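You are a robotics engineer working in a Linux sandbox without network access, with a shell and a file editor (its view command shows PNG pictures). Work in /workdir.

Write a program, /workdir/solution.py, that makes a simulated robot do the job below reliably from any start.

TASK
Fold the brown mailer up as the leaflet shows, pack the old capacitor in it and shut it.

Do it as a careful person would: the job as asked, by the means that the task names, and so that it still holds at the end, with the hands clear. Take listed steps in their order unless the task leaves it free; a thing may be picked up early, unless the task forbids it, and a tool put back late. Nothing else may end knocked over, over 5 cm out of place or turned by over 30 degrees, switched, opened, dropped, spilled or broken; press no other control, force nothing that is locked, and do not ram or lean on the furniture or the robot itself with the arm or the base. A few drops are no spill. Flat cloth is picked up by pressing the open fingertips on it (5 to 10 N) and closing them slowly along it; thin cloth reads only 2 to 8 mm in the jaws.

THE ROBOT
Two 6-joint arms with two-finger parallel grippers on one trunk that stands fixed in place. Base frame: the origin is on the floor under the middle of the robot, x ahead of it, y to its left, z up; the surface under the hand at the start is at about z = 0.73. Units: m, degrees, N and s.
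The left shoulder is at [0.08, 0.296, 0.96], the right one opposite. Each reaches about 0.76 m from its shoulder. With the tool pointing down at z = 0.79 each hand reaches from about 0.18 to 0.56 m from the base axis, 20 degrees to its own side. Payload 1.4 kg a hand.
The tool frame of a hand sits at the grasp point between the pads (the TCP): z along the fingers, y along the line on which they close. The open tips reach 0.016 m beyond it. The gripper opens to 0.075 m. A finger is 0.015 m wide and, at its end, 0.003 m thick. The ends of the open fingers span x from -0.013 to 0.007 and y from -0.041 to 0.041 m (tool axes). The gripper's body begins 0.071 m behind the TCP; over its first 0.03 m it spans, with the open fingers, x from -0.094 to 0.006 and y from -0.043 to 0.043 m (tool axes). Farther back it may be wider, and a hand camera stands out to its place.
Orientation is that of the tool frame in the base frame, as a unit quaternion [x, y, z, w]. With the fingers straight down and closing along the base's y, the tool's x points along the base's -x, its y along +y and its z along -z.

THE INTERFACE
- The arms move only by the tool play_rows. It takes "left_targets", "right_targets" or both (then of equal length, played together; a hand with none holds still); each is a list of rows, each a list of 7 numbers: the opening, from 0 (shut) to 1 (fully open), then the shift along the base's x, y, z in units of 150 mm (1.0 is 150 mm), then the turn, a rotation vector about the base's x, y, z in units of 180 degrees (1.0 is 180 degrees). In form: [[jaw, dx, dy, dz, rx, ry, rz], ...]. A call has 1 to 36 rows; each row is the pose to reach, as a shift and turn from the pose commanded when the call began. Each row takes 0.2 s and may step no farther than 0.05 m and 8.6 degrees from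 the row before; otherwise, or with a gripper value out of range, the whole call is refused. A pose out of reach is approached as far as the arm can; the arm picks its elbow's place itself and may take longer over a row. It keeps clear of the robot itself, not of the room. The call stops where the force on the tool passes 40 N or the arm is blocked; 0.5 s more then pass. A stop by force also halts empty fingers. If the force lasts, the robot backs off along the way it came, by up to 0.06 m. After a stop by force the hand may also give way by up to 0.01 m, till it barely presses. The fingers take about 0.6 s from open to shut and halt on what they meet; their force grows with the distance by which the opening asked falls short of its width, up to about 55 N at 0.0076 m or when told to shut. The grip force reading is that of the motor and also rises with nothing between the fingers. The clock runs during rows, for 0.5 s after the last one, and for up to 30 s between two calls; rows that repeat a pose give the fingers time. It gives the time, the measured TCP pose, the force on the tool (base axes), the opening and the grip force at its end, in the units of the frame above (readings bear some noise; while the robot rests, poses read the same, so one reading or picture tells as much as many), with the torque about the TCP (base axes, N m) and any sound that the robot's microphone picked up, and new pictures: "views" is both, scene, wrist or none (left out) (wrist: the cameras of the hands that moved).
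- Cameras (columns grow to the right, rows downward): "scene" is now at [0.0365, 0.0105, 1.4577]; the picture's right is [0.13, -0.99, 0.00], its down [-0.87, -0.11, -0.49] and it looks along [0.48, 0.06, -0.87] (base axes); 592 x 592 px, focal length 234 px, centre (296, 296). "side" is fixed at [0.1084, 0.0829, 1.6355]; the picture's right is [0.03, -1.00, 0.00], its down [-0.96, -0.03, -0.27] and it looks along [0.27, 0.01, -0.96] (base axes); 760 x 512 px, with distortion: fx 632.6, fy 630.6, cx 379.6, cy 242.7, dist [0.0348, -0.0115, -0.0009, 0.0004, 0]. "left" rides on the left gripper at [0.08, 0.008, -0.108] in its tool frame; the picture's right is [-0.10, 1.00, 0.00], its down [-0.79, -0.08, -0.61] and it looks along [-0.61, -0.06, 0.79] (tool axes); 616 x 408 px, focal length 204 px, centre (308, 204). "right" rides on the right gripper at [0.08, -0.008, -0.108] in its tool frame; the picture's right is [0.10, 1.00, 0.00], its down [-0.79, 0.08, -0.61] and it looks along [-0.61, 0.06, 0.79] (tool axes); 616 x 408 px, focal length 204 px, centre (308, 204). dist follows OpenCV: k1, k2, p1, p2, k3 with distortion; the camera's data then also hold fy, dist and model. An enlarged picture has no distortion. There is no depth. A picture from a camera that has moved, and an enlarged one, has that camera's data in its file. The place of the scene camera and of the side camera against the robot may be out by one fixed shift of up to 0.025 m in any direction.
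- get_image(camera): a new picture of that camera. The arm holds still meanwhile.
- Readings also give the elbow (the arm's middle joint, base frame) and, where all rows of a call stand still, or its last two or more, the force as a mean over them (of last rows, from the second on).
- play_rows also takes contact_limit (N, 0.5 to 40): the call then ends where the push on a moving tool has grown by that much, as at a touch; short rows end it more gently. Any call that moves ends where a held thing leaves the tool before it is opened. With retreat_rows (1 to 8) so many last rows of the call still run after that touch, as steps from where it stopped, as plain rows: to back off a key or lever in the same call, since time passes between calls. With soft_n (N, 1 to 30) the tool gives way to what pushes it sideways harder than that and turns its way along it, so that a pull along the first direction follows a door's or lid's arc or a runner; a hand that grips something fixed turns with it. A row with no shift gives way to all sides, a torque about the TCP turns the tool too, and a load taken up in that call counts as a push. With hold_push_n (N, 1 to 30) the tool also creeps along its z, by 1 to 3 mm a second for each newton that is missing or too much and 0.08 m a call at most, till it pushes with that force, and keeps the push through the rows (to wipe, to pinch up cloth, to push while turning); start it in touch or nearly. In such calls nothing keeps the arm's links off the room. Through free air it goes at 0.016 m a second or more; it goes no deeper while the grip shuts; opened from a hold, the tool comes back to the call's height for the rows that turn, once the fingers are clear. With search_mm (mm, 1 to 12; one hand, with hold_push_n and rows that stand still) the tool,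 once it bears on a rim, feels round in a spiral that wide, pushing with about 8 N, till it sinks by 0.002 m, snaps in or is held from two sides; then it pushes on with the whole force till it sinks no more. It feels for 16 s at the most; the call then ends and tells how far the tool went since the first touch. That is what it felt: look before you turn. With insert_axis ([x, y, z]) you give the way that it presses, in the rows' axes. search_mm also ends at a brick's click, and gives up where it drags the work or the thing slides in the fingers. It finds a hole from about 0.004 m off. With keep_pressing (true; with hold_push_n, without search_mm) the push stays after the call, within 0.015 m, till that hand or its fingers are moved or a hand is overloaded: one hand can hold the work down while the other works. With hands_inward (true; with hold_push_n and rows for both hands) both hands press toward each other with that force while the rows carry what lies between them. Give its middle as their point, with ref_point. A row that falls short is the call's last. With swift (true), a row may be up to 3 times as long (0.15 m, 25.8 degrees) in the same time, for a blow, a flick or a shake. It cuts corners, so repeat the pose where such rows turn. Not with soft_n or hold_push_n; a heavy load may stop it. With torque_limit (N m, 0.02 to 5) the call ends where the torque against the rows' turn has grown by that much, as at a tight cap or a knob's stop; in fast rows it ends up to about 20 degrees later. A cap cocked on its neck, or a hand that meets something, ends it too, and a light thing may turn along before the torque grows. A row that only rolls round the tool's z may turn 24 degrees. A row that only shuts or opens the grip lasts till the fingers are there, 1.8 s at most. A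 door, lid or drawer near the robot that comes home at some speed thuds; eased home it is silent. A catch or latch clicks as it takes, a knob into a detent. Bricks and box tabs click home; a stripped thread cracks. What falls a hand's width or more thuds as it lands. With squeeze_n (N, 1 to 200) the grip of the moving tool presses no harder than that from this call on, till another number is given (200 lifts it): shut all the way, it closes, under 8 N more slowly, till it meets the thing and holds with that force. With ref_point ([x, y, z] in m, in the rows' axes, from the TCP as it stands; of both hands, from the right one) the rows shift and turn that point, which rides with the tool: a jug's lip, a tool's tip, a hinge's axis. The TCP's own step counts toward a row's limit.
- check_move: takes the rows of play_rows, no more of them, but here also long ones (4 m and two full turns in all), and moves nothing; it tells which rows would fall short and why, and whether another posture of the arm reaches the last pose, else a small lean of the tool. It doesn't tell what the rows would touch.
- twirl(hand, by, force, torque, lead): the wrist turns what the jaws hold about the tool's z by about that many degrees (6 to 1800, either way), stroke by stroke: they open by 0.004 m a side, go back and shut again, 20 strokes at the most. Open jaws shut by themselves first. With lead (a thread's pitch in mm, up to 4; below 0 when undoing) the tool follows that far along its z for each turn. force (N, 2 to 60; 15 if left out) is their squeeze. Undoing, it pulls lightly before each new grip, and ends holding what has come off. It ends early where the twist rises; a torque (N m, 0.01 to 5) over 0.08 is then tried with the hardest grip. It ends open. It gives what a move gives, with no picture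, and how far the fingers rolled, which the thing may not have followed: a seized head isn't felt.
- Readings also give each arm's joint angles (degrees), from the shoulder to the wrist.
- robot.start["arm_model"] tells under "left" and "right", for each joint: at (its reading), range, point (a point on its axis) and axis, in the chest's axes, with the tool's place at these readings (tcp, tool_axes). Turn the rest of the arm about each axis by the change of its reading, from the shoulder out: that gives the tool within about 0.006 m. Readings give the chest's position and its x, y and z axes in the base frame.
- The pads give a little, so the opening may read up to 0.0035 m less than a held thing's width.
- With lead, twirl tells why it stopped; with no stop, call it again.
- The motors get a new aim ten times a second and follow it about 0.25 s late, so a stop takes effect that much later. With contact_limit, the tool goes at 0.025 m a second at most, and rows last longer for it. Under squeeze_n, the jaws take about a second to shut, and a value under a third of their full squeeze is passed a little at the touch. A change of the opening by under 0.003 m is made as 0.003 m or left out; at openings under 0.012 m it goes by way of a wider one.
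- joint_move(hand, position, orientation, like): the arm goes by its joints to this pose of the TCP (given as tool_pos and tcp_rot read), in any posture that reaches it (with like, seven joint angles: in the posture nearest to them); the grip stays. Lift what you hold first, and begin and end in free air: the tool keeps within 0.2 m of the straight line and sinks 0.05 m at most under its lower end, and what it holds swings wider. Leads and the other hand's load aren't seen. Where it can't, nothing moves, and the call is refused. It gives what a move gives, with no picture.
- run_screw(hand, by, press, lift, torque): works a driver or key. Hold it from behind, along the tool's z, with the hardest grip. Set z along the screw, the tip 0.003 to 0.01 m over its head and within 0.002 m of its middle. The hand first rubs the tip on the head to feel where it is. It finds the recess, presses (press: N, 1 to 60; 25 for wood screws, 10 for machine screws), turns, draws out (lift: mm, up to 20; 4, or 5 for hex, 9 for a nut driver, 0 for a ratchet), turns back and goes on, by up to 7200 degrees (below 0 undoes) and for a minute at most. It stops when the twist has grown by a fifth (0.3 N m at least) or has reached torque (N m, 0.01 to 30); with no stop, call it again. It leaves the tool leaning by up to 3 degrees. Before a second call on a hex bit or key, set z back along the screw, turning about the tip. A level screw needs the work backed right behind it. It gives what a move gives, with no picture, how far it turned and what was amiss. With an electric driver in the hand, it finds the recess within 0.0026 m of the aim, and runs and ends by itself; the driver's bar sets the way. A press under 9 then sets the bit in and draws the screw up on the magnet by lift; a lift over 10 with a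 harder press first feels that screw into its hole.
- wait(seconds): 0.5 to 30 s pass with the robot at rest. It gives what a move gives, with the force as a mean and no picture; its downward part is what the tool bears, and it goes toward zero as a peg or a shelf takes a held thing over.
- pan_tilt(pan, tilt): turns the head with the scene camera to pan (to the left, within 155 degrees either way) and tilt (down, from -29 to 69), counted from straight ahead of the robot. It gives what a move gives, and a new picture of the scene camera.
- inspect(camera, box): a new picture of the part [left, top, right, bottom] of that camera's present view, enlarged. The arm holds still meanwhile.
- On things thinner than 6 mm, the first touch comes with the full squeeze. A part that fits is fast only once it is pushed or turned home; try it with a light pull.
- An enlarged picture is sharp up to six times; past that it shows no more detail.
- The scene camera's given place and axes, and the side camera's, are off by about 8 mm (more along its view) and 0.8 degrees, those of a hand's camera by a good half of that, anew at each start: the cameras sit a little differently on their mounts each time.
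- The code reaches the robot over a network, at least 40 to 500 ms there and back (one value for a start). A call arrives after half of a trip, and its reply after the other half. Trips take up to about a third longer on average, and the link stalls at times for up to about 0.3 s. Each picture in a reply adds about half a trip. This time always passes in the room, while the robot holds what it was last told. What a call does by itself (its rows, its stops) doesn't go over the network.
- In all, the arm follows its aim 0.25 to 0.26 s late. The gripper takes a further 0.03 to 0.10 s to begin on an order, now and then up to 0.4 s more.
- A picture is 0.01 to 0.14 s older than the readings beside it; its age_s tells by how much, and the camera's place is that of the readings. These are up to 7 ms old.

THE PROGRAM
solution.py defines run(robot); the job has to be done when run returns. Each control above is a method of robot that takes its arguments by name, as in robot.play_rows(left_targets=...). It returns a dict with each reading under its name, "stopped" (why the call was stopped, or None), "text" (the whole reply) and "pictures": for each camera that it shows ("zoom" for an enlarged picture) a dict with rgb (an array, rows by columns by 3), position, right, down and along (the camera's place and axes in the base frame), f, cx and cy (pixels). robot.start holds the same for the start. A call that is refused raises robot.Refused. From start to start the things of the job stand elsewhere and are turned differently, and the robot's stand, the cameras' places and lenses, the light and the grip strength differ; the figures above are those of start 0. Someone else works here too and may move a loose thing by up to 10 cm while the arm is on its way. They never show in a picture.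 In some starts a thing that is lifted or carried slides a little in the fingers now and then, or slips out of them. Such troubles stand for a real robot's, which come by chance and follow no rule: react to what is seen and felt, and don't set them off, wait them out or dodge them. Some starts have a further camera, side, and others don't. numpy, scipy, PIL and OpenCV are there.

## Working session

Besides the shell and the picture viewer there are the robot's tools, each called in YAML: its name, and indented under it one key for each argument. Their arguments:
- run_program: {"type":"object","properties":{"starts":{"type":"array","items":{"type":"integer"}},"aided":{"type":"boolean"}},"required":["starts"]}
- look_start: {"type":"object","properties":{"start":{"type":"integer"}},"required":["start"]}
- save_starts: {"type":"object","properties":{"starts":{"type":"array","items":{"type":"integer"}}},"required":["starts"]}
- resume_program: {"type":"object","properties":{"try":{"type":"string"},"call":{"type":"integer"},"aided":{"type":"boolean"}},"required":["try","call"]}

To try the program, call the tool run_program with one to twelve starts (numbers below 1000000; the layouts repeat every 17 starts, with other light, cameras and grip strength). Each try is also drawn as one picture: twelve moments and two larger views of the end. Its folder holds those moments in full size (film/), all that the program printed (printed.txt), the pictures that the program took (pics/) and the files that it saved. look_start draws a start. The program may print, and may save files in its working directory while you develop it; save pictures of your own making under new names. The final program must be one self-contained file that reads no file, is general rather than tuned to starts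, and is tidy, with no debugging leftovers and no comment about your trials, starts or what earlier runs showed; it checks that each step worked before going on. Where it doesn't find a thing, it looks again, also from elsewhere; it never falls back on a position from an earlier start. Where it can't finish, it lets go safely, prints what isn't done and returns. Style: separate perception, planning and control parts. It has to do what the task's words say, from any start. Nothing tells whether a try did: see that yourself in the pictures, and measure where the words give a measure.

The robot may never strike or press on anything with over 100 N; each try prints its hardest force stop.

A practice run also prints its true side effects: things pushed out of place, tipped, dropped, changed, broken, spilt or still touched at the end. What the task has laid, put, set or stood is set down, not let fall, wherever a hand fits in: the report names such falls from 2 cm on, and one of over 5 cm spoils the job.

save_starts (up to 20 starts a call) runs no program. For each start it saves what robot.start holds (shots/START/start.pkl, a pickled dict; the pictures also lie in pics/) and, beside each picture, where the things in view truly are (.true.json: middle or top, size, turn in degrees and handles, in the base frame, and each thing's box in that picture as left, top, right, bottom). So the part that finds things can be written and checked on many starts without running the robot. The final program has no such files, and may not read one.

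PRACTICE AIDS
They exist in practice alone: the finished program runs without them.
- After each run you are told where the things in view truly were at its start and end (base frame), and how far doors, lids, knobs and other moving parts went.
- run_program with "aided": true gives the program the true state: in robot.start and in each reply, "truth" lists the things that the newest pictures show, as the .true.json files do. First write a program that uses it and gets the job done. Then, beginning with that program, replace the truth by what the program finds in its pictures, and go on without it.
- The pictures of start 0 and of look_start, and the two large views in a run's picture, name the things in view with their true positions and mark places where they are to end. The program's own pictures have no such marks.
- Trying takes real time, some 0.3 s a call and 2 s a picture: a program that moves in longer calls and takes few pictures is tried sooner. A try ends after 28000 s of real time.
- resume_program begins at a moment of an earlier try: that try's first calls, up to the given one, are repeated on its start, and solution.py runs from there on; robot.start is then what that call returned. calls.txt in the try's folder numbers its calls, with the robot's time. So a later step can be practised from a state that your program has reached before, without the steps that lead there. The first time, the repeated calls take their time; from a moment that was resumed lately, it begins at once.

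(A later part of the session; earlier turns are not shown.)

```bash
cd /workdir; cat dev/ops.py
```

```text
class Push:
    """one hand (hold) presses the box on the table, the other goes through the stages; a stage is a list of (key, box angles)"""
    SQUEEZE = {'pinch': 30, 'squeeze': 50, 'clamp': 25, 'bend': 30}
    def __init__(s, hand, hold, angles): s.hand = hand; s.other = HANDS[hand == 'left']; s.hold = hold; s.angles = angles; s.stages = {}
    def run(s, B):
        for stage in sorted(s.stages, key=lambda name: name != 'in'): s.play(B, stage)
    def keys(s, stage=None): return [key for name in ([stage] if stage else s.stages) for key, _ in s.stages[name]]
    def play(s, B, stage):
        squeeze = {'squeeze_n': s.SQUEEZE[stage]} if stage in s.SQUEEZE else {}
        for keys in [[key] for key in s.keys(stage)] if stage in ('press', 'crease') else [s.keys(stage)]:
            heard = B.go(s.hand, *keys, step=12, **squeeze); show(B, '   ' + stage, s.hand)
            if 'click' in heard and stage == 'press' and s.hold: return True
        if stage == 'pinch': shut_jaws(B, s.hand)
        if stage in ('in', 'push', 'shift'): B.settle(s.hand)
    def add(s, stage, key, state): s.stages.setdefault(stage, []).append((key, {**s.angles, **state}))
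    def touch(s, stage, state, panel, spot, R, force=0., gap=0., back=0., up=0., face=1):
        key = touch({**s.angles, **state}, panel, spot, R, force, gap, face); key.p = key.p - back * R[:, 2] + up * UP
        key.p[2] = max(key.p[2], 4 - (FINGERS @ R.T)[:, 2].min()); s.add(stage, key, state); return key
def steps(a, b, size): return np.linspace(a, b, int(abs(b - a) / size) + 2)[1:]
def holder(pose, z, force, s=1):
    x, y, *tilt = pose; return press_key((s * x, y, z), blend([(0, *tilt)], 0, s), force)
HAND = {1: 'right', -1: 'left'}
TILTS = {
 'back': dict(x=-8, knots=[(0, 332, 41, 37), (46, 293, 33, 42), (90, 300, 25, 35), (155, 305, 25, 30)], hold=(-135, -20, 311, -16, -48)),
 'back ear': dict(knots=[(0, 230, 32, -24), (90, 269, 29, -43), (150, 255, 24, -50)], hold=(-34, -7, 175, -32, -6)),
 'front ear': dict(knots=[(0, 346, 26, -16), (90, 232, 27, -31), (150, 193, 28, 7)], hold=(-48, 17, 276, -10, -36)),
 'wing': dict(knots=[(0, 0, 50, 0), (90, 0, 50, 0), (150, 0, 50, 0)], hold=(0, 0, 195, -30, -30)),
 'fold tuck': dict(x=35, goal=106, knots=[(0, 76, 20, 0)], hold=(-85, -20, 0, -62, -20)),
 'shut': dict(x=0, flip=-1, knots=[(0, 0, 28, 0)])}
def raise_back(A, T, goal=164):
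    """a fingertip under the tuck swings the lid up, slides down it onto the back wall and bends that over"""
    P = Push('right', holder(T['hold'], 3, 15), A); a = A['back']; rest = sprung(goal)
    def at(stage, t, lid, panel, y, force=0., slide=0., **kw):
        state = {'back': t, 'lid': lid, 'tuck': A['tuck'] + 3.3 * force * (panel == 'tuck')}; k = P.touch(stage, state, panel, (T['x'], y), blend(T['knots'], t), force, **kw)
        k.F = k.F - slide * force * placements({**A, **state})[panel][0][:, 1]; return k
    out = lifted(at('lift', a, A['lid'], 'tuck', 242), 24, Y)
    P.add('in', lifted(out, 60, UP), {}); P.add('in', lifted(out, 8, UP), {}); P.add('in', out, {})
    for t in steps(min(a, 76), 88, 12): at('lift', t, min(14, A['lid'] + t - a), 'tuck', 242, 2.3 * min(1, .5 + (t - a) / 30))
    for t, lid, force in ((74, 10, 1.5), (60, 6, .8), (46, 2, 0)): at('lift', t, lid, 'tuck', 242, force)
    for panel, y, gap in (('tuck', 242, 16), ('tuck', 214, 16), ('lid', 200, 12), ('lid', 195, 0)): at('shift', 46, 2, panel, y, gap=gap)
    for t, lid, y, force, slide in ((60, 6, 195, 1, 0), (74, 10, 195, 2, 0), (88, 9, 165, 3.4, .55), (100, 8, 135, 4, .55), (112, 5, 114, 5.3, .55)): at('push', t, lid, 'lid', y, force, slide)
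    for t, y, force, slide in ((124, 99, 7, .55), (140, 97, 9, .2)): at('push', t, 3, 'back', y, force, slide)
    for t, force in ((152, 12), (160, 16), (goal, 20), (goal, 22)): at('crease', t, min(3, 152 - t), 'back', 97, force)
    for t in steps(goal, rest + 8, 20): at('out', t, 3, 'back', 97, 7 * (t - rest) / (goal - rest))
    at('out', rest, 4, 'back', 96, gap=18); at('out', rest, 4, 'back', 96, gap=25, back=70)
    return P
def fold_ear(A, name, T, goal=152):
    """a fingertip swings an ear round its upright crease"""
    kind, s = name; a = A[name]; rest = sprung(goal) + 3; P = Push(HAND[s], holder(T['hold'], 3, 14, s), A)
    def at(stage, t, load=0., **kw): P.touch(stage, {name: t}, name, (s * 129, 72 if kind == 'back ear' else -72), blend(T['knots'], t, s), 2 * load, **kw)
    at('in', a, gap=12, back=65); at('in', a, gap=12); at('in', a)
    for t in steps(a, goal, 15): at('push', t, min(1, .4 + (t - a) / 40))
    for t in steps(goal, rest, 20): at('out', t, .8 * (t - rest) / (goal - rest))
    at('out', rest, gap=12); at('out', rest, gap=12, back=65)
    return P
def fold_wing(A, s, T):
    """one finger passes behind the lid, the other swings the wing round; then the jaws crease it against the lid"""
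    P = Push(HAND[s], holder(T['hold'], 35, 17, s), A); K = np.array(T['knots'], float); a = A['wing', s]
    def at(stage, wing, x, depth, w, force=(0, 0), finger=1, back=0.):
        state = {('wing', s): wing, 'lid': A['lid'] + 1.6 * force[1]}; Q, t = placements({**A, **state})['lid']
        yaw, lean, twist = [np.interp(wing, K[:, 0], K[:, i]) for i in (1, 2, 3)]; yaw /= 2; R = Rx(twist) @ Rz(s * yaw) @ aim(90 + 90 * s, s * lean, 0)
        key = Key(t + Q @ vec(s * x, 152, depth) - back * R[:, 2], R, w, Q @ vec(-s * force[0], 0, force[1]), (6, -finger * np.sign(R[1, 1]), 16), ZERO); P.add(stage, key, state)
    def arc(stage, t, force=0., gap=0., **kw):
        r = 29 - 4 * t / 90; at(stage, t, 81.7 + r * cosd(t) + (1.5 + gap) * sind(t), r * sind(t) - (1.5 + gap) * cosd(t) - 3, 40, (force * sind(t), force * cosd(t)), **kw)
    arc('in', a, gap=12, back=50); arc('in', a, gap=12); arc('in', a, gap=2)
    for t in steps(a, 90, 15): arc('push', t, (4 + t / 90) * min(1, .4 + (t - a) / 40))
    for wing, x, w in ((110, 72, 38), (128, 60, 35), (140, 48, 32), (142, 42, 30)): at('push', wing, x, -4, w, (5, 0), -1)
    for w in (22, 14, 14, 14): at('clamp', 160, 42, -2, w, (0, 0), -1)
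    for wing, w in ((155, 22), (145, 29), (135, 35), (122, 41), (105, 46), (90, 50), (88, 58), (88, 70)): at('out', wing, 42, -3 - (w > 55) * 6, w, (0, 0), -1)
    at('out', 88, 80, -10, 70, (0, 0), -1); at('out', 88, 100, -10, 70, (0, 0), -1, 30)
    return P
def nudge(A, wall, s=1):
    """a fingertip sets a wall upright: the front wall itself, the back wall by a wing of the lid"""
    P = Push(HAND[s], side_hold(s), A); a = min(A[wall], 85)
    panel, spot, force, R = (('wing', s), (s * 108, 166), 1.5, aim(90 + s * 177, s * 44, -4)) if wall == 'back' else ('front', (s * 62, -94), 3, aim(90 + s * 250, s * 32, -18))
    def at(stage, t, force=0., **kw): P.touch(stage, {wall: t}, panel, spot, R, force, **kw)
    at('in', a - 8, gap=10, back=65); at('in', a - 8, gap=10); at('push', a); at('push', (a + 96) / 2, force * .7); at('push', 96, force); at('push', 96, force)
    at('out', 90); at('out', 88, gap=15); at('out', 88, gap=15, back=65)
    return P
def side_hold(s): return holder((-30, -9, 266, -21, -28), 3, 16, s)
def far_hold(A, s):
    if A['outer', -s] < 75: return holder((-116, -12, 270, -20, -27), 3, 16, s)
    return ridge_hold(s, -85, -20, 0, -62, -25)
def ridge_hold(s, x, y, roll, lean, tilt):
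    R = across(s, lean, roll, tilt); return Key(vec(x * s, y, 59) + 12 * R[:, 2], R, 0., -18 * UP, TIP, ZERO)
def side_names(s): return [(n, s) for n in ('outer', 'top', 'inner')]
def across(s, lean, roll=0., tilt=-28): return Ry(s * lean) @ aim(270 + s * roll, 0, tilt)
def raise_side(A, s):
    """the jaws take the curled inner wall and stand the outer wall up by it"""
    P = Push(HAND[s], side_hold(s), A); outer, top, inner = side_names(s); a = A[outer]; curl = A[top] + A[inner]; first = max(55, a + curl + 15)
    def at(stage, o, slope, force=0., w=0.):
        state = {outer: o, inner: slope - o - A[top]}; Q, t = placements({**A, **state})[inner]
        key = Key(t + Q @ vec(s * 176, -8, 0), across(s, 90 - slope, 0, -32), w, force * vec(-s * sind(o), 0, cosd(o)), TIP, ZERO); P.add(stage, key, state); return key
    Q, t = placements(A)[inner]; edge = t + Q @ vec(s * 204, -8, 0); R = across(s, 90 - first, 0, -32)
    low = vec(edge[0] + s * 10, -8, max(6, edge[2] - 22)); ready = Key(low + OPEN / 2 * vec(-s * sind(first), 0, cosd(first)), R, OPEN, ZERO, TIP, ZERO)
    for up in (70, 10, 0): P.add('in', lifted(ready, up, UP), {})
    for _ in range(3): at('pinch', a, first)
    for o in steps(a, 93, 15): at('push', o, first + (100 - first) * (o - a) / (93 - a), 2.6)
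    at('out', 70, (150 + curl) / 2, 1); at('out', 50, 50 + curl); P.add('out', lifted(at('out', 50, 50 + curl, w=30), 55), {outer: 48})
    return P
class RollSide(Push):
    """the inner finger rolls the side over the ears and holds it there, while the outer finger swings onto the ridge and presses the tabs home"""
    W = 50.; R = 30; CREASE = vec(91, 0, 58); Y = -11; TILT = -30
    def __init__(s, A, side):
        super().__init__(HAND[side], side_hold(side), A); s.s = side; outer, top, inner = s.names = side_names(side); s.far = far_hold(A, side)
        s.at = (6, -side * np.sign(across(side, 0)[0, 1]), 16)
        if A[top] + A[inner] < 85: s.push_inner_wall(A)
        else: s.push_outer_wall(A)
        for slope in (205, 222, 240): s.add('wipe', s.wipe(slope, 6), {outer: 90, top: 15, inner: slope - 105})
        for x, z, lean, w in ((76, 34, 3, 22), (81, 33, 0, 15), (81, 33, 0, 15), (81, 33, 0, 15)): s.add('squeeze', s.pinch(x, z, lean, w, 3), {outer: 90, top: 50, inner: 125})
        s.finish(85, 34)
    def push_inner_wall(s, A):
        outer, top, inner = s.names; a = A[outer]; curl = A[inner]; firm = curl + .7 * min(curl * .67 + 11, 35)
        def at(stage, o, t, i, lean, force=0., **kw):
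            k = s.touch(stage, {outer: o, top: t, inner: i}, inner, (s.s * (151 + s.R), s.Y + 5), across(s.s, lean), force, **kw)
            k.w = s.W; k.at = (0,) + s.at[1:]
        for gap, back in ((10, 50), (10, 0), (2, 0)): at('in', a, A[top], curl, 26, gap=gap, back=back)
        for o in steps(a, 90, 15): u = (o - a) / (90 - a); at('push', o, A[top] + 7 * u, curl + (firm - curl) * u, 26, u * 3.3)
        for i in steps(firm, max(90, firm + 5), 12): at('roll', 90, A[top] + 10, i, 22, 4.2)
    def push_outer_wall(s, A):
        """a side that has sprung back rolled up is stood up by the outer finger"""
        outer = s.names[0]; a = min(A[outer], 80)
        def at(stage, o, lean, w, force=0., gap=0., back=0.):
            Q, t = placements({**A, outer: o})[outer]; R = across(s.s, lean)
            s.add(stage, Key(t + Q @ vec(s.s * 135, s.Y + 5, -1.5 - gap) - back * R[:, 2], R, w, force * Q[:, 2], (0, -s.at[1], 16), ZERO), {outer: o})
        for gap, back in ((12, 55), (12, 0), (2, 0)): at('in', a, 33, 62, gap=gap, back=back)
        for o in steps(a, 91, 12): at('push', o, 33, 62, 7 * (o - a) / (91 - a))
        for lean, w in ((20, 45), (10, 37), (2, 35)): at('roll', 91, lean, w, 7)
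    def pinch(s, x, z, lean=0., w=12., force=0.): return Key(vec(s.s * x, s.Y, z), across(s.s, lean, 0, s.TILT), w, -force * UP, s.at, ZERO, w)
    def against(s, x, z, w, lean, roll=0., rise=0.): return Key(vec(s.s * x, s.Y, z), across(s.s, lean, roll, s.TILT), w, vec(7 * s.s, 0, rise), s.at, ZERO)
    def wipe(s, slope, force):
        along = vec(cosd(slope), 0, sind(slope)); normal = cross(along, Y); u = np.clip((slope - 190) / 50, 0, 1); m = vec(s.s, 1, 1)
        p = s.CREASE + s.R * along - 1.5 * normal + s.Y * Y
        return Key(p * m, across(s.s, 20 - 15 * u, 0, -28 + u * (s.TILT + 28)), s.W, (force * normal + 1.5 * (1 - u) * along) * m, s.at, ZERO)
    def grip(s, B, z):
        """squeeze the doubled wall; gives the inner fingertip's place"""
        B.go(s.hand, *[s.pinch(83, z)] * 3, squeeze_n=50); shut_jaws(B, s.hand, 13); show(B, '   grip', s.hand); p = B.tip(s.hand, s.at); return abs(p[0]), p[2]
    def run(s, B):
        for stage in ('in', 'push', 'roll', 'wipe', 'squeeze'): s.play(B, stage)
        shut_jaws(B, s.hand, 13); z = B.tip(s.hand, s.at)[2]
        for rise in (4, 6):
            if z > 29.5: break
            B.go(s.hand, *[s.against(85, z, w, -4) for w in (12, 22, 22)], s.against(85, 35, 22, -4, rise=rise), s.against(85, 35, 22, -4, rise=rise)); show(B, '   up', s.hand); z = s.grip(B, 34)[1]
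        B.go(s.hand, s.pinch(83, z, force=1)); let_go(B, s.other); hold_on(B, s.other, s.far)
        for _ in range(3):
            x, z = s.grip(B, max(z, 30)); s.finish(np.clip(x, 81, 89), z); s.play(B, 'open'); s.play(B, 'turn')
            if s.play(B, 'press'): return s.play(B, 'out')
            B.go(s.hand, *s.keys('turn')[::-1], s.against(85, z, 30, -4), step=12); show(B, '   back', s.hand)
        loose = [s.wipe(slope, force) for slope, force in ((240, 4), (222, 2), (205, 0))]; B.go(s.hand, *loose, lifted(loose[-1], 90, vec(.5 * s.s, -.2, .85)), step=10)
        raise Failed('the tabs did not click')
    def finish(s, x, z):
        """the last stages, for the inner fingertip resting on the wall at x, z"""
        for stage in ('open', 'turn', 'press', 'out'): s.stages.pop(stage, None)
        shut = dict(zip(s.names, (90, 90, 90))); tip = (6, -s.at[1], 16); w = np.clip((64 - z) / sind(-s.TILT), 44, 70)
        for opening, lean in ((12, 0), (20, -3), (35, -8), (50, -12)): s.add('open', s.against(x, z, opening, lean), {})
        turn = np.degrees(np.arccos((6.5 + .1 * (63 - z)) / w))
        for u in (0, .33, .67, 1): last = s.against(x, z, w, -12 + 6 * u, turn * u); s.add('turn', last, shut)
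        spot = last.point(tip); lever = last.p - spot
        for z, side, force in ((59, 7, 2), (57, 5, 10), (55, 3, 20), (54, 2.5, 23), (54, 2, 26), (54, 3, 29), (54, 1.5, 30), (54, 4, 31), (54, 1, 31), (54, 3, 31), (54, .5, 31)):
            F = side * s.s * X; s.add('press', Key(vec(*spot[:2], z), last.R, w, F - force * UP, tip, cross(lever, F)), shut)
        for x, z in ((0, 54), (-8, 64), (-8, 125)): s.add('out', Key(vec(spot[0] + s.s * x, spot[1] - .5 * (z - 54), z), last.R, w, ZERO, tip, ZERO), shut)
def fold_tuck(A, T):
    """the jaws take the tuck from its free edge and bend it forward, tilting the lid back"""
    P = Push('right', ridge_hold(1, *T['hold']), A); _, slope, skew, _ = T['knots'][0]; a = A['tuck']; goal = T['goal']; rest = sprung(goal); lean = slope - goal
    def at(stage, lid, tuck, w=0., load=0., back=0.):
        state = {'lid': lid, 'tuck': tuck}; Q, t = placements({**A, **state})['tuck']; R = Q @ Rx(-90) @ aim(0, skew, 0); Q0 = placements({**A, **state})['lid'][0]
        P.add(stage, Key(t + Q @ vec(T['x'], 223, 0) - back * R[:, 2], R, w, -6.3 * load * Q0[:, 2], TIP, 340 * load * X), state)
    at('in', A['lid'], a, 60, back=60); at('in', A['lid'], a, 60)
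    for _ in range(3): at('pinch', A['lid'], a)
    for u in np.linspace(0, 1, 8)[1:]: at('push', A['lid'] + (lean - A['lid']) * u, a + (goal - a) * u, load=min(1, 3 * u))
    at('push', lean, goal, load=1)
    for u in (.7, .35, 0): at('out', lean * (.4 + .6 * u), rest + (goal - rest) * u, load=u)
    for back in (0, 0, 55): at('out', lean * .4, rest, 45, back=back)
    return P
def shut_lid(A, T):
    """the open jaws straddle the lid's front corner: one finger brings the lid down and steers the tuck in, the other presses the lid home"""
    P = Push('right', None, A); _, _, beta, _ = T['knots'][0]; start, rest = A['lid'], A['tuck']; r, a = 28, 55
    R = grip(90, 0, beta, T['flip']); edge = 6 if R[2, 0] < 0 else -7; side = np.sign(R[1, 1])
    def spots(lid, tuck):
        place = placements({**A, 'lid': lid, 'tuck': tuck}); (Q1, t1), (Q2, t2) = place['lid'], place['tuck']
        return t1 + Q1 @ vec(T['x'], 105 + a, -1.5), t2 + Q2 @ vec(T['x'], 209.8 + r, -1.5), Q1, Q2
    def span(lid, tuck): d = np.subtract(*spots(lid, tuck)[:2]); return -np.degrees(np.arctan2(d[2], d[1])), norm(d)
    def on_tuck(stage, lid, tuck, shut=0., press=0., hover=None, gap=0.):
        p1, p2, Q1, Q2 = spots(lid, tuck); lean, w = hover or span(lid, tuck); push = min(340, 7.3 * (tuck - rest)) / r
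        along = np.clip((shut - press * a - push * (r + 105 * cosd(tuck))) / (105 * sind(tuck)), -.4 * push, .4 * push); F1 = press * (Q1 @ vec(0, .3, 1))
        P.add(stage, Key(p2 - gap * Q2[:, 2], grip(90, lean, beta, T['flip']), w, F1 + Q2 @ vec(0, along, push), (edge, -side, 16), cross(p1 - p2, F1), push / 6 * (press > 0)), {'lid': lid, 'tuck': tuck})
    def on_lid(stage, lid, lean, w, press=0., gap=0.):
        p1, _, Q1, _ = spots(lid, 90); P.add(stage, Key(p1 - gap * Q1[:, 2], grip(90, lean, beta, T['flip']), w, press * Q1[:, 2], (edge, side, 16), ZERO), {'lid': lid, 'tuck': 177 - lid})
    lean, w = span(54, rest + 21); hover = lambda lid: (lean - 10 - (52 - lid) / 2, w)
    for gap in (35, 12, 0): on_tuck('in', start, rest, hover=hover(start), gap=gap)
    for lid in steps(start, 52, 12): u = min(1, (lid - start) / 20); on_tuck('push', lid, rest + 21 * u, 340 * u, hover=hover(lid))
    for tuck, press in zip(np.linspace(rest + 21, 114, 5), (3, 6, 9, 11, 11)): on_tuck('bend', 54, tuck, 340, press)
    for lid in (58, 62, 66, 70): on_tuck('enter', lid, 114, 340, 11)
    lean, w = span(70, 114)
    for more, back, press in ((6, 0, 9), (14, 4, 8), (28, 8, 8)): on_lid('free', 71, lean + back, min(OPEN, w + more), press)
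    for lid, press in ((76, 12), (82, 14), (87, 16), (90, 20), (91, 24)): on_lid('press', lid, lean + 8, OPEN, press)
    for press, gap in ((10, 0), (0, 0), (0, 15), (0, 70)): on_lid('out', 90, lean + 8, OPEN, press, gap)
    return P
def fitted(B, make, T, enough=5, tip=30):
    """the push with its hand tilts adapted to where the box stands"""
    P = make(T); meant = []; n = len(T['knots']); things = clutter(B) if not B.packed else ()
    clouds = [c[c[:, 2] > 4] for stage in P.stages.values() for c in (box_cloud(a) for _, a in stage)]; swept = np.vstack([c[i % 3::3] for i, c in enumerate(clouds[::2])])
    def margin(x):
        P = make({**T, 'knots': np.array(T['knots']) + np.c_[np.zeros(n), x[:n]], 'hold': np.array(T['hold']) + np.r_[0, 0, x[n]]}); keys = P.keys()
        _, m, C = loaded(B.A[P.hand].reach, keys, B.f); _, mh, H = loaded(B.A[P.other].reach, [P.hold, lifted(P.hold, 60)], B.f); table, body = room_gap(B.room, np.vstack([C, H]))
        box = [hand_gap((c - k.tcp()) @ k.R, k.w, tip).min(initial=99) for k, c in zip(keys, clouds)] + [hand_gap((swept - P.hold.tcp()) @ P.hold.R, 0, 16).min()]
        box = 1.5 * np.array(box); meant.append(np.maximum(0, enough + 2 - box))
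        S = np.r_[m, mh, table - 8, (body - 30) / 2, box + meant[0], (arms_gap(C, H[:1]) - 35) / 2]
        return -(np.maximum(0, enough + 2 - S) ** 2).sum() - .002 * ((x / (2, 1, 1)) ** 2).sum(), S.min(), P
    x = np.zeros((n + 1, 3)); best = first = margin(x)
    for size in (8, 8, 4, 4):
        for i in np.ndindex(*x.shape):
            for sign in (1, -1):
                if best[1] >= enough: break
                y = x.copy(); y[i] += sign * size * (2 if i[1] == 0 else 1); trial = margin(y)
                if trial[0] > best[0]: x, best = y, trial; break
    debug(f'  fitted {first[1]:.0f}->{best[1]:.0f}', x.astype(int).tolist() if x.any() else '')
    return best[2]
def hold_on(B, h, key):
    light = Key(key.p - 2 * UP, key.R, key.w, ZERO, key.at); way = UP if key.p[2] > 40 else None
    travel(B, h, lifted(key, 90 if way is None else 40, way)); B.go(h, lifted(key, 8, way), lifted(key, 3, way), light, key, step=15); show(B, '   hold', h)
def let_go(B, h):
    key = B.A[h].key; reach(B, h, lifted(key, 0), lifted(key, 90) if key.p[2] < TABLE + 40 else lifted(key, 40, UP))
def shut_jaws(B, h, most=8):
    for _ in range(5):
        if B.A[h].opening < most: return
        B.call('wait', seconds=.5)
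def perform(B, P):
    debug_check(B, P); last = P.stages['out'][-1][1]; B.busy = P.hand
    B.loose = {name for stage in P.stages.values() for _, angles in stage for name in angles if abs(angles[name] - P.angles[name]) > 1}
    if P.hold: hold_on(B, P.other, P.hold)
    else: make_way(B, P.hand, [B.f.key(key) for key in P.keys()])
    travel(B, P.hand, P.keys('in')[0])
    P.run(B); B.angles = dict(last); home(B, P.hand)
    if P.hold: let_go(B, P.other)
```

```bash
cd /workdir; cat dev/plan.py dev/job.py dev/push.py dev/crease.py
```

```text
def loaded(reach, keys, frame):
    """joint margin and arm balls for keys, with the command's lead under the key's force"""
    p, R = poses(keys, frame); q, m, C = reach.solve(p, R)
    F = np.array([ZERO if k.F is None else k.F for k in keys]) @ frame.R.T
    if F.any():
        J = reach.jacobian(q, p, R, frame.out(np.array([k.p for k in keys]))); lead = (J * F[:, None]).sum(2) / 1000 * (1 / Arm.KP + Arm.FLEX)
        qc = q + np.degrees(lead); m = np.minimum(m, np.minimum(qc - reach.lim[:, 0], reach.lim[:, 1] - qc).min(1) + 1)
        m = np.min([m, (215 - np.linalg.norm((J * lead[..., None]).sum(1), axis=1)) / 4, (25 - np.degrees(abs(lead)).max(1)) * 2,
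                    (q[:, 2] - np.degrees(reach.bend) - 25 - np.linalg.norm(F, axis=1)) / 2], 0)
    return q, m, C
CAN = np.array([(x, y, z) for x in np.linspace(-56, 56, 9) for y, z in ((-26, 8), (-24, 28), (0, 32), (24, 28), (26, 8))])
def clutter(B):
    """points on the capacitor, while it lies about"""
    return B.can.out(CAN) if B.can else np.zeros((0, 3))
def rate(B, h, keys, frame, cloud=None, tip=-100, things=None):
    """least margin along the keys (degrees, or mm scaled alike)"""
    q, m, C = loaded(B.A[h].reach, keys, frame); table, body = room_gap(B.room, C); least = min(m.min(), table.min(), (body.min() - 38) / 2)
    if least < -5: return least
    p, R = poses(keys, frame); w = np.array([k.w for k in keys])[:, None]
    if things is not None and len(things): least = min(least, hand_gap((things - p[:, None]) @ R, w).min() - 6)
    if cloud is None: return least
    cloud = frame.out(cloud); arm = np.linalg.norm(C[:, -6:, None] - cloud[::4], axis=-1).min(2) - RADII[-6:]
    tall = .15 * np.maximum(0, cloud[:, 2] - TABLE - 58)
    return min(least, (hand_gap((cloud - p[:, None]) @ R, w, tip) - tall).min() * 1.5, arm.min() / 2)
def free_key(p, R, w): return Key(p, R, w, ZERO, (0, 0, 0), ZERO)
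SIDES = {'left': 1, 'right': -1}
ASIDE = {'left': free_key(vec(260, 470, 1000), Ry(-10) @ Rx(8) @ DOWN, 14.), 'right': free_key(vec(275, -330, 1020), Ry(-14) @ DOWN @ Rz(15), 14.)}
def joint_line(K, way, step):
    """joint positions along a list of corners, at most about `step` degrees apart"""
    Q = [way[0]]
    for a, b in zip(way, way[1:]):
        (p0, R0), (p1, R1) = K.fk(a), K.fk(b)
        n = int(max(np.degrees(abs(b - a)).max(), norm(p1 - p0) / 6, np.degrees(norm(logm(R1 @ R0.T)))) / step) + 1
        Q += [a + (b - a) * t for t in np.arange(1, n + 1) / n]
    return np.array(Q)
def arm_balls(a):
    p, R = a.K.fk(a.goal); return a.reach.solve(p[None], R[None])[2]
def clearances(B, h, Q, w, cloud):
    p, R = B.A[h].K.fk_many(Q); _, m, C = B.A[h].reach.solve(p, R); table, body = room_gap(B.room, C)
    if B.held is not None and h == 'right':
        load = p[:, None] + B.held @ R.transpose(0, 2, 1); table = np.min([table, load[..., 2].min(1) - TABLE + 8, cKDTree(cloud).query(load)[0].min(1) - 4, B.room.gap(load).min(1) + 10], 0)
    return np.min([table, body - 26, 2 * m + 20, p[:, 2] - 16 - w / 2 * abs(R[:, 2, 1]) - TABLE, arms_gap(C, arm_balls(B.A[HANDS[h == 'left']])) - 12,
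            hand_gap((cloud - p[:, None]) @ R, w).min(1), (np.linalg.norm(C[:, -6:, None] - cloud[::5], axis=-1).min(2) - RADII[-6:]).min(1)], 0)
def route(B, h, key):
    """rows that take a hand through free air to a key given in the base frame"""
    a = B.A[h]; cloud = np.vstack([B.f.out(box_cloud(B.angles))[::2], clutter(B)]); w = max(a.opening, key.w)
    def joints(p, R, least=3):
        q, m, _ = a.reach.solve(p[None], R[None]); return [np.radians(q[0])] if m[0] > least else None
    def detours(p, R): return [[]] + [q for d in (60, 130) for v in (UP, -R[:, 2], a.inward(p), .7 * (UP - X)) if (q := joints(p + d * v, R))]
    end = joints(key.tcp(), key.R, -6); need(end, f'the {h} hand cannot reach {key.p.round()}'); end = [a.K.ik(key.tcp(), key.R, end[0], clip=False)[0]]
    ways = [[a.goal] + u + m + v + end for u in detours(*a.K.fk(a.goal)) for v in detours(key.tcp(), key.R) for m in ([], joints(vec(330, 260 * SIDES[h], 970), Ry(-10) @ DOWN) or [])]
    ways.sort(key=lambda way: abs(np.diff(way, axis=0)).max(1).sum() + .05 * len(way)); best = None
    for way in ways:
        Q = joint_line(a.K, way, 4); g = clearances(B, h, Q, w, cloud); n = np.arange(len(Q))
        lack = (np.minimum(25, np.minimum(g[0] + 3 * n, g[-1] + 3 * n[::-1])) - g).max()
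        if best is None or lack < best[0] - 1: best = lack, way
        if lack < 2: break
    if best[0] > 10: debug('  tight route', h, round(best[0]))
    p, R = a.K.fk_many(joint_line(a.K, best[1], 7 if best[0] < 6 and B.held is None else 4)[1:])
    return [Key(free_key(u, V, key.w).point(key.at), V, key.w, key.F, key.at, ZERO) for u, V in zip(p, R)]
def move(B, h, key):
    """take a hand through free air to a key given in the base frame"""
    a = B.A[h]
    if a.adrift: B.jm(h, a.key.tcp(), a.key.R)
    if norm(a.key.tcp() - key.tcp()) + 100 * norm(a.key.R - key.R) + abs(a.key.w - key.w) > 1: B.send({h: a.commands(route(B, h, key))})
def travel(B, h, key): move(B, h, B.f.key(key))
def behind_hand(eye, P, w):
    """whether the hand hides points (tool frame) from its camera at eye"""
    d = P - eye; t = (6 - eye[0]) / np.minimum(d[..., 0], -1e-6); y, z = abs(eye[1] + t * d[..., 1]), eye[2] + t * d[..., 2]
    return (z < 21) & (y < w / 2 + 6 + .5 * (21 - z)) & (t < 1)
def vantages(B, h, low, high, sights):
    """hand poses between two corners (y counted to the hand's own side), with the share of the sights that its camera sees"""
    a = B.A[h]; rng = np.random.default_rng(0); n = 8000; p = rng.uniform(low, high, (n, 3)) * (1, SIDES[h], 1)
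    R = (Rotation.from_rotvec(rng.uniform(-.9, .9, (n, 3)) * (1, 1, 0)) * Rotation.from_rotvec(rng.uniform(0, 2 * np.pi, (n, 1)) * UP)).as_matrix() @ DOWN
    q, m, C = a.reach.solve(p, R); table, body = room_gap(B.room, C); eyes = p + R @ a.eye - sights.mean(0)
    ok = (m > 10) & (table > 70) & (body > 45) & (eyes[:, 2] > .42 * np.linalg.norm(eyes, axis=1)); p, R, q, C = p[ok], R[ok], q[ok], C[ok]
    P = (sights - p[:, None]) @ R; d = (P - a.eye) @ a.eye_axes
    return p, R, q, C, ((abs(d[..., 0]) < 1.3 * d[..., 2]) & (abs(d[..., 1]) < .88 * d[..., 2]) & ~behind_hand(a.eye, P, 14)).mean(1)
def calibration_poses(B, h, count):
    """poses round the work area, as unlike as can be, from which the hand's camera sees the blank"""
    p, R, q, C, seen = vantages(B, h, (260, -60, 860), (500, 300, 1000), B.f.out(box_cloud({})[::12]))
    seen[arms_gap(C, arm_balls(B.A[HANDS[h == 'left']])) < 60] = 0; good = np.flatnonzero(seen >= min(.85, np.sort(seen)[-80])); chosen = [good[np.argmax(seen[good])]]
    def apart(i, j): return np.linalg.norm((q[i][:, None] - q[j]) * (1, 1.5, 1, .7, .7, .4), axis=-1)
    while len(chosen) < count: chosen.append(good[apart(good, chosen).min(1).argmax()])
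    def length(order): return abs(np.diff(q[list(order)], axis=0)).max(1).sum()
    return [free_key(p[i], R[i], 14.) for i in min(permutations(chosen), key=length)]
def lookout(B, h):
    """where a hand waits: beside the mailer, with its camera on it"""
    walls = B.angles['back'] > 45; made = B.lookouts.get(h)
    if made is None or norm(made[0] - B.f.t) > 50 or made[1] != walls:
        y = max(230, B.f.t[1] * SIDES[h] + 230); ring = np.array([(cosd(t), sind(t), 0) for t in range(0, 360, 15)])
        sights = B.f.t + np.vstack([ring * 60, ring * 170, ring * 120 + (50, 0, 190)] if walls else [ring * 120, ring * 190 + 50 * UP, ring * 250])
        p, R, q, C, seen = vantages(B, h, (260, y, 960), (400, y + 70, 1030), sights)
        i = np.argmax(seen - abs(q[:, 5]) / 3000 - abs((p + R @ B.A[h].eye)[:, 0] - 320) / 2000); B.lookouts[h] = B.f.t, walls, free_key(p[i], R[i], 14.)
    return B.lookouts[h][2]
def home(B, *hands):
    for h in hands or HANDS: move(B, h, lookout(B, h))
def make_way(B, h, keys):
    """get the other hand out of the way of keys given in the base frame"""
    o = HANDS[h == 'left']; mine = B.A[h].reach.solve(*poses(keys, Frame()))[2]; waiting = B.A[o].reach.solve(*poses([lookout(B, o)], Frame()))[2]
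    move(B, o, lookout(B, o) if arms_gap(mine, waiting).min() > 45 else ASIDE[o])
def is_at(B, goal, mm, degrees): return norm(B.f.t - goal.t) < mm and abs(wrap(B.f.yaw - goal.yaw)) < degrees
def uncurled(B): return [flap for flap in INNER.values() if flap.angle(B.angles) < 12]
def curlable(B):
    """the flat side flaps that may be curled where the mailer lies"""
    least = -3 if is_at(B, B.stations[0], 40, 15) else 1 if is_at(B, B.stations[1], 28, 9) else 6
    return [flap for flap in uncurled(B) if best_stroke(B, flap, B.f, things=clutter(B))[0] >= least]
def route_of_mailer(B):
    """the stations that the mailer has yet to go to"""
    curling, walls, rest = B.stations
    if B.angles['back'] > 80 or any(B.angles[ear] > 40 for ear in EARS): return [rest]
    later = set(uncurled(B)) - set(curlable(B))
    return [walls, rest] if all(best_stroke(B, flap, walls)[0] >= 5 for flap in later) else [curling, walls, rest]
def clear_the_way(B):
    """the step that takes the capacitor out of the way of the mailer and the right hand, if it is in it"""
    goals = route_of_mailer(B); first = [] if is_at(B, goals[0], 30, 10) else plan_slide(B, B.f, goals[0], ())[3] or []
    frames = [B.f] + first + goals + [f for a, b in zip(goals, goals[1:]) for f in ways_between(a, b)[0][1]]; up = {**B.angles, 'front': 90, 'back': 90}; P = outline(B.angles)
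    keys = [goals[-1].key(k) for k in raise_side(up, 1).keys('in')]
    if len(goals) > 1: keys += [goals[-2].key(k) for k in raise_back(B.angles, TILTS['back']).keys()[:8]]
    score, tilt, place = parking(B, np.vstack([f.out(P) for f in frames]), keys); debug('parking', round(score)); B.cleared = B.can if score < -8 or not tilt else place
    if tilt and score >= -8: return 'moving the capacitor aside', lambda: park(B, tilt, place)
def bring(B, goal):
    """the next step in sliding the mailer to a station"""
    score, flap, frames, _ = plan_slide(B, B.f, goal, () if B.packed else clutter(B)); debug('bring', goal.t[:2], goal.yaw, round(score)); need(flap, 'the mailer cannot be slid to where the hands reach it')
    if flap.angle(B.angles) < STEEP: return 'curling a flap', lambda: curl(B, flap)
    return 'sliding the mailer', lambda: slide(B, flap, frames)
def push(B, make, T=None, **kw): return lambda: perform(B, fitted(B, make, T, **kw) if T else make())
def wall_step(B):
    """the next step in raising the front and back walls"""
    A = B.angles
    if A['back'] > 86: return None
    if not B.cleared or norm(B.cleared.t - B.can.t) > 20:
        if step := clear_the_way(B): return step
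    for flap in curlable(B): return 'curling a flap', lambda: curl(B, flap)
    goal = route_of_mailer(B)[0]
    if not is_at(B, goal, 28, 9) and A['back'] < 40: return bring(B, goal)
    if A['front'] < 86 and A['back'] < 40: return 'raising the front wall', lambda: curl(B, FRONT, 140 if A['front'] < 66 else 155)
    if A['tuck'] < 15 and A['back'] < 20: return 'curling a flap', lambda: curl(B, TUCK)
    return 'raising the back wall', push(B, lambda T: raise_back(A, T), TILTS['back'])
EARS = [(kind, s) for s in (-1, 1) for kind in ('back ear', 'front ear')]
def locked(A, s): return A['top', s] > 75 and A['outer', s] > 82
def side_step(B):
    """the next step in folding in the ears and rolling the sides over them"""
    A = B.angles; todo = [s for s in (1, -1) if not locked(A, s)]
    raised = any(A['outer', s] > 30 for s in todo)
    if not B.packed and not is_at(B, B.stations[2], 30 if raised else 20, 9 if raised else 6): return bring(B, B.stations[2])
    if not todo: return None
    for ear in EARS:
        if A[ear] < 72 and A['outer', ear[1]] < 30: return 'folding the ears', push(B, lambda T: fold_ear(A, ear, T), TILTS[ear[0]])
    for wall in ('front', 'back'):
        if A[wall] < 86 and len(todo) == 2 and B.tries['setting the walls upright'] < 5: return 'setting the walls upright', push(B, lambda: nudge(A, wall))
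    s = todo[0]
    if A['outer', s] < 30: return 'raising the sides', push(B, lambda: raise_side(A, s))
    return 'rolling the sides', push(B, lambda: RollSide(A, s))
def lid_step(B):
    """the next step in packing the capacitor and shutting the lid"""
    A = B.angles
    if not B.packed: return 'packing the capacitor', lambda: pack(B)
    if A['lid'] > 86: return None
    x, y, _ = B.f.into(B.can.t)
    for s in (-1, 1):
        if A['wing', s] < 80 and A['lid'] < 30: return 'folding the wings', push(B, lambda T: fold_wing(A, s, T), {**TILTS['wing'], 'hold': (s * x, y) + TILTS['wing']['hold'][2:]})
    if A['tuck'] < 48 and A['lid'] < 30: return 'folding the tuck flap', push(B, lambda T: fold_tuck(A, T), TILTS['fold tuck'], tip=48)
    return 'shutting the lid', push(B, lambda: shut_lid(A, TILTS['shut']))
TRIES = {'curling a flap': 14, 'sliding the mailer': 10, 'raising the front wall': 8, 'folding the ears': 9, 'setting the walls upright': 6, 'rolling the sides': 6, 'folding the wings': 5}
def back_off(B):
    """let go of whatever the hands hold or press, and draw them back"""
    if B.held is not None:
        try: still_held(B); put_back(B)
        except Failed as why: debug('  putting back:', why); B.held = None
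    for h in sorted(HANDS, key=lambda h: h != B.busy):
        a = B.A[h]; key = a.now(); w = min(OPEN, a.opening + 14 * (a.opening > 1.5))
        if key.p[2] > TABLE + 200: continue
        for way in (UP - key.R[:, 2], UP, a.inward(key.p)):
            try: reach(B, h, *[free_key(key.p + d * way / norm(way), key.R, w) for d in (0, 1, 70)], step=12); break
            except Failed as why: debug('  backing off:', why)
        a.adrift = True
def work(B, phase):
    while step := phase(B):
        what, act = step; B.tries[what] += 1; need(B.tries[what] <= TRIES.get(what, 4), what); debug_step(B, what)
        try: act()
        except Failed as why: debug('FAILED', why); back_off(B)
        sense(B)
def run(robot):
    B = debug_bot(robot); B.tries = Counter(); B.cleared = None
    try:
        if not B.stations: calibrate(B)
        sense(B)
        for phase in (wall_step, side_step, lid_step)[B.phase:]: work(B, phase); B.phase += 1
    except Failed as why:
        print('Not done:', why)
    finally: debug_end(B)
def aim(cam, lx, ly):
    """hand pointing down, its camera toward azimuth cam, its top leaning by (lx, ly) degrees"""
    return expm(np.radians([-ly, lx, 0])) @ Rz(cam + 180) @ DOWN
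def finger_points():
    """edges of the two shut fingers, from the middle of the tip"""
    u = np.arange(0, 60, 1.5); thick = 3 + np.maximum(0.13 * u, 3.5 + 0.43 * (u - 27))
    return np.vstack([np.c_[x + 0 * u, side * thick, -u] for x in (6, -7 - 0.8 * u) for side in (1, -1)])
FINGERS = finger_points()
OUTLINES = {n: np.array(v[3], 'f4') for n, v in PANELS.items()}
def inside(name, P):
    A = OUTLINES[name]; D = np.roll(A, -1, 0) - A; px, py = P[:, :1], P[:, 1:2]
    crossing = (A[:, 1] > py) != (A[:, 1] + D[:, 1] > py)
    return (crossing & (px < A[:, 0] + (py - A[:, 1]) * D[:, 0] / np.where(D[:, 1] == 0, 1, D[:, 1]))).sum(1) % 2 == 1
def touch(angles, name, spot, R, force=0., gap=0., face=1):
    """key at which the shut fingers touch the outside (face -1: the inside) of a panel, their tip over a spot of the flat blank"""
    Q, t = placements(angles)[name]; P = FINGERS @ (Q.T @ R).T + vec(*spot, 0)
    depth = (face * P[inside(name, P), 2]).max(initial=0) + 1.5 + gap
    return Key(t + Q @ vec(*spot, -face * depth), R, 0., face * force * Q[:, 2], TIP, ZERO)
def blend(knots, t, s=1):
    """aim() between knots (t, cam, lx, ly); s = -1 mirrors it"""
    K = np.array(knots, float); cam, lx, ly = [np.interp(t, K[:, 0], K[:, i]) for i in (1, 2, 3)]
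    return aim(90 + s * (cam - 90), s * lx, ly)
def lifted(key, by, along=None):
    """the key without force, drawn back along the fingers or another way"""
    return Key(key.p + by * (-key.R[:, 2] if along is None else along), key.R, key.w, ZERO, key.at, ZERO)
def press_key(spot, R, force):
    """shut fingers pressing on a level spot"""
    return Key(vec(*spot) - UP * (FINGERS @ R.T)[:, 2].min(), R, 0., -force * UP, TIP, ZERO)
def jaw_for(theta, lean, d, L):
    """opening at which the outer finger holds the flap at theta"""
    a = theta - lean
    if a <= 90: return L * cosd(a) + 1.5 * sind(a) + d * cosd(lean) - 3 * sind(lean)
    return (d * sind(theta) - 1) / sind(a)
def sprung(theta): return max(0., .6 * (theta - 11))
class Flap:
    def __init__(s, creases, spots, head, L, press, squeeze): s.creases = creases; s.spots = [vec(*p, 0) for p in spots]; s.head = head; s.n = Rz(head) @ X; s.L = L; s.P = press; s.C = squeeze
    def angle(s, angles): return sum(angles[c] for c in s.creases)
FRONT = Flap(['front'], [(-45, -54), (45, -54)], 90, 51.2, 26, 19)
TUCK = Flap(['tuck'], [(-25, 209.8), (25, 209.8)], -90, 45.2, 25, 19)
INNER = {s: Flap([('top', s), ('inner', s)], [(s * 148, 0)], 90 + 90 * s, 53, 20, 12) for s in (1, -1)}
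STEEP = 37
class Straddle:
    """the open jaws over a flap: the inner finger pins the blank, the outer one stands beyond the flap's edge"""
    TOP = 40; askew = 0.
    def __init__(s, flap, h, e, beta, flip, th0, most=54):
        s.flap = flap; s.h = h; s.e = e; s.beta = beta; s.flip = flip; s.th0 = th0
        R = s.R(0); s.at = (0 if beta == 0 else 6 if R[2, 0] < 0 else -7, np.sign(R[:, 1] @ flap.n), 16)
        s.d = min(OPEN - flap.L * cosd(th0) - 4.5, most); s.p = e + s.d * flap.n + 3 * UP
        s.P = flap.P if th0 < STEEP else min(flap.P, 22); s.side = .4 if th0 < STEEP else .2
    def R(s, lean): return grip(s.flap.head, lean + s.askew, s.beta, s.flip)
    def carried(s, lean): return lean + np.degrees(np.arcsin(min(1, sind(s.th0) + s.d * sind(lean) / s.flap.L)))
    def key(s, lean, theta=None, bite=0, w=None, up=0, F=1):
        return Key(s.p + up * UP, s.R(lean), w or min(OPEN, jaw_for(theta, lean, s.d, s.flap.L)), F * s.P * (s.flap.n * s.side * (F >= 1) - UP), s.at, bite=bite)
    def pinch(s, w=0., up=0., F=4): return Key(s.e + (3 + up) * UP, s.R(0), w, -F * UP, (s.at[0], 0, 16), ZERO)
    def outline(s, hard=False): return [s.key(0, w=OPEN, up=80, F=0), s.key(-3, w=OPEN), s.key(s.TOP / 2, s.carried(s.TOP / 2)), s.key(s.TOP, s.carried(s.TOP), F=1.35 if hard else 1)]
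    def landing(s): return [s.key(0, w=OPEN, up=80, F=0), s.key(0, w=OPEN, F=.5)]
    def feet(s): return np.array([s.p, s.p - (OPEN + 3) * s.flap.n])
    def lean(s, B): return -np.degrees(np.arcsin(B.axes(s.h)[2, 1] * s.at[1]))
    def land(s, B, lean, F):
        travel(B, s.h, s.key(lean, w=OPEN, up=80, F=0))
        B.go(s.h, *[s.key(lean, w=OPEN, up=u, F=0) for u in (s.flap.L * sind(s.th0) + 20, 6, 2, -2)], s.key(lean, w=OPEN, F=.1), s.key(lean, w=OPEN, F=F), step=10)
    def stroke(s, B, goal=0):
        first = s.th0 < 15; f = s.flap; h = s.h
        s.land(B, -5 if first else 0, .99)
        if first: say(s, B, 'land'); s.askew = np.clip(s.lean(B) + 2.3, -2.5, 3)
        if s.th0 < STEEP:
            def held(l):
                k = s.key(l, s.carried(max(l, 0)), 14)
                if first: k.bite = k.w - f.L + 3
                return k
            C = f.C if first else f.C * .7; l0 = -3 if first else 0
            B.go(h, *[held(l0)] * 4, squeeze_n=C); say(s, B, 'shut')
            B.go(h, *[held(l) for l in (l0 / 3, 2, 6, 10)]); say(s, B, 10)
            B.go(h, *[held(l) for l in (14, 18, 22, 26)], squeeze_n=f.C * .65); say(s, B, 26)
            t = s.carried(s.TOP); B.go(h, *[held(l) for l in np.linspace(30, s.TOP, 4)], squeeze_n=max(6, f.C * .37)); say(s, B, f'top {t:.0f}')
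            back = [held(l) for l in np.linspace(s.TOP, s.TOP * .45, 6)]
        else:
            t = s.th0 + 50
            B.go(h, *[s.key(l, s.th0 + 50 * l / s.TOP) for l in np.linspace(0, s.TOP, 10)], squeeze_n=35); say(s, B, f'top {t:.0f} w {B.A[h].key.w:.1f}')
            t = max(t, min(goal, 145)); B.go(h, s.key(s.TOP, t), s.key(s.TOP, t), step=2); say(s, B, f'to {t} w {B.A[h].key.w:.1f}')
            if goal > 150:
                for u in (155, 165, 172): B.go(h, *[s.key(s.TOP, u, F=1.35)] * 2, step=2); say(s, B, f'to {u} w {B.A[h].key.w:.1f}')
                t = 161
            back = [s.key(s.TOP, 135), s.key(s.TOP * .6, w=OPEN)] if t > 140 else [s.key(s.TOP * .6, w=OPEN)]
        B.go(h, *back, s.key(s.TOP * .3, w=OPEN), s.key(0, w=OPEN, F=0), step=3, turn=4); B.go(h, s.key(0, w=OPEN, up=80, F=0))
        return sprung(t)
    def grab(s, B):
        s.land(B, 0, .5); B.go(s.h, s.pinch(F=10), s.pinch(), step=3, squeeze_n=25); shut_jaws(B, s.h); say(s, B, 'grab')
def straddles(flap, th0, most=54):
    return [Straddle(flap, h, e, beta, flip, th0, most) for h in HANDS for e in flap.spots for beta in range(-40, 41, 10) for flip in (1, -1)]
def standing(angles, flap):
    """points of the raised panels other than the flap"""
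    up = [n for n, (R, t) in placements(angles).items() if R[2, 2] < .99 and n not in flap.creases and PANELS[n][0] not in flap.creases]
    return box_cloud(angles, up) if up else None
def footing(B, k, frame): return B.room.on_table(frame.out(k.feet())).min() - 5
def best_stroke(B, flap, frame, hard=False, things=None):
    cloud = standing(B.angles, flap)
    return max(((min(rate(B, k.h, k.outline(hard), frame, cloud, things=things), footing(B, k, frame), 12) - abs(k.beta) / 15, k) for k in straddles(flap, flap.angle(B.angles))), key=lambda o: o[0])
def curl(B, flap, goal=0):
    score, k = best_stroke(B, flap, B.f, goal > 150, clutter(B)); debug('stroke', flap.creases[0], f'{k.th0:.0f}->{goal}', k.h, k.e[:2], k.beta, k.flip, f'score {score:.0f}')
    need(score > -4, 'no hand reaches a flap'); make_way(B, k.h, [B.f.key(key) for key in k.outline()]); B.loose = set(flap.creases); B.busy = k.h; rest = k.stroke(B, goal)
    B.angles[flap.creases[-1]] = rest - sum(B.angles[c] for c in flap.creases[:-1])
```

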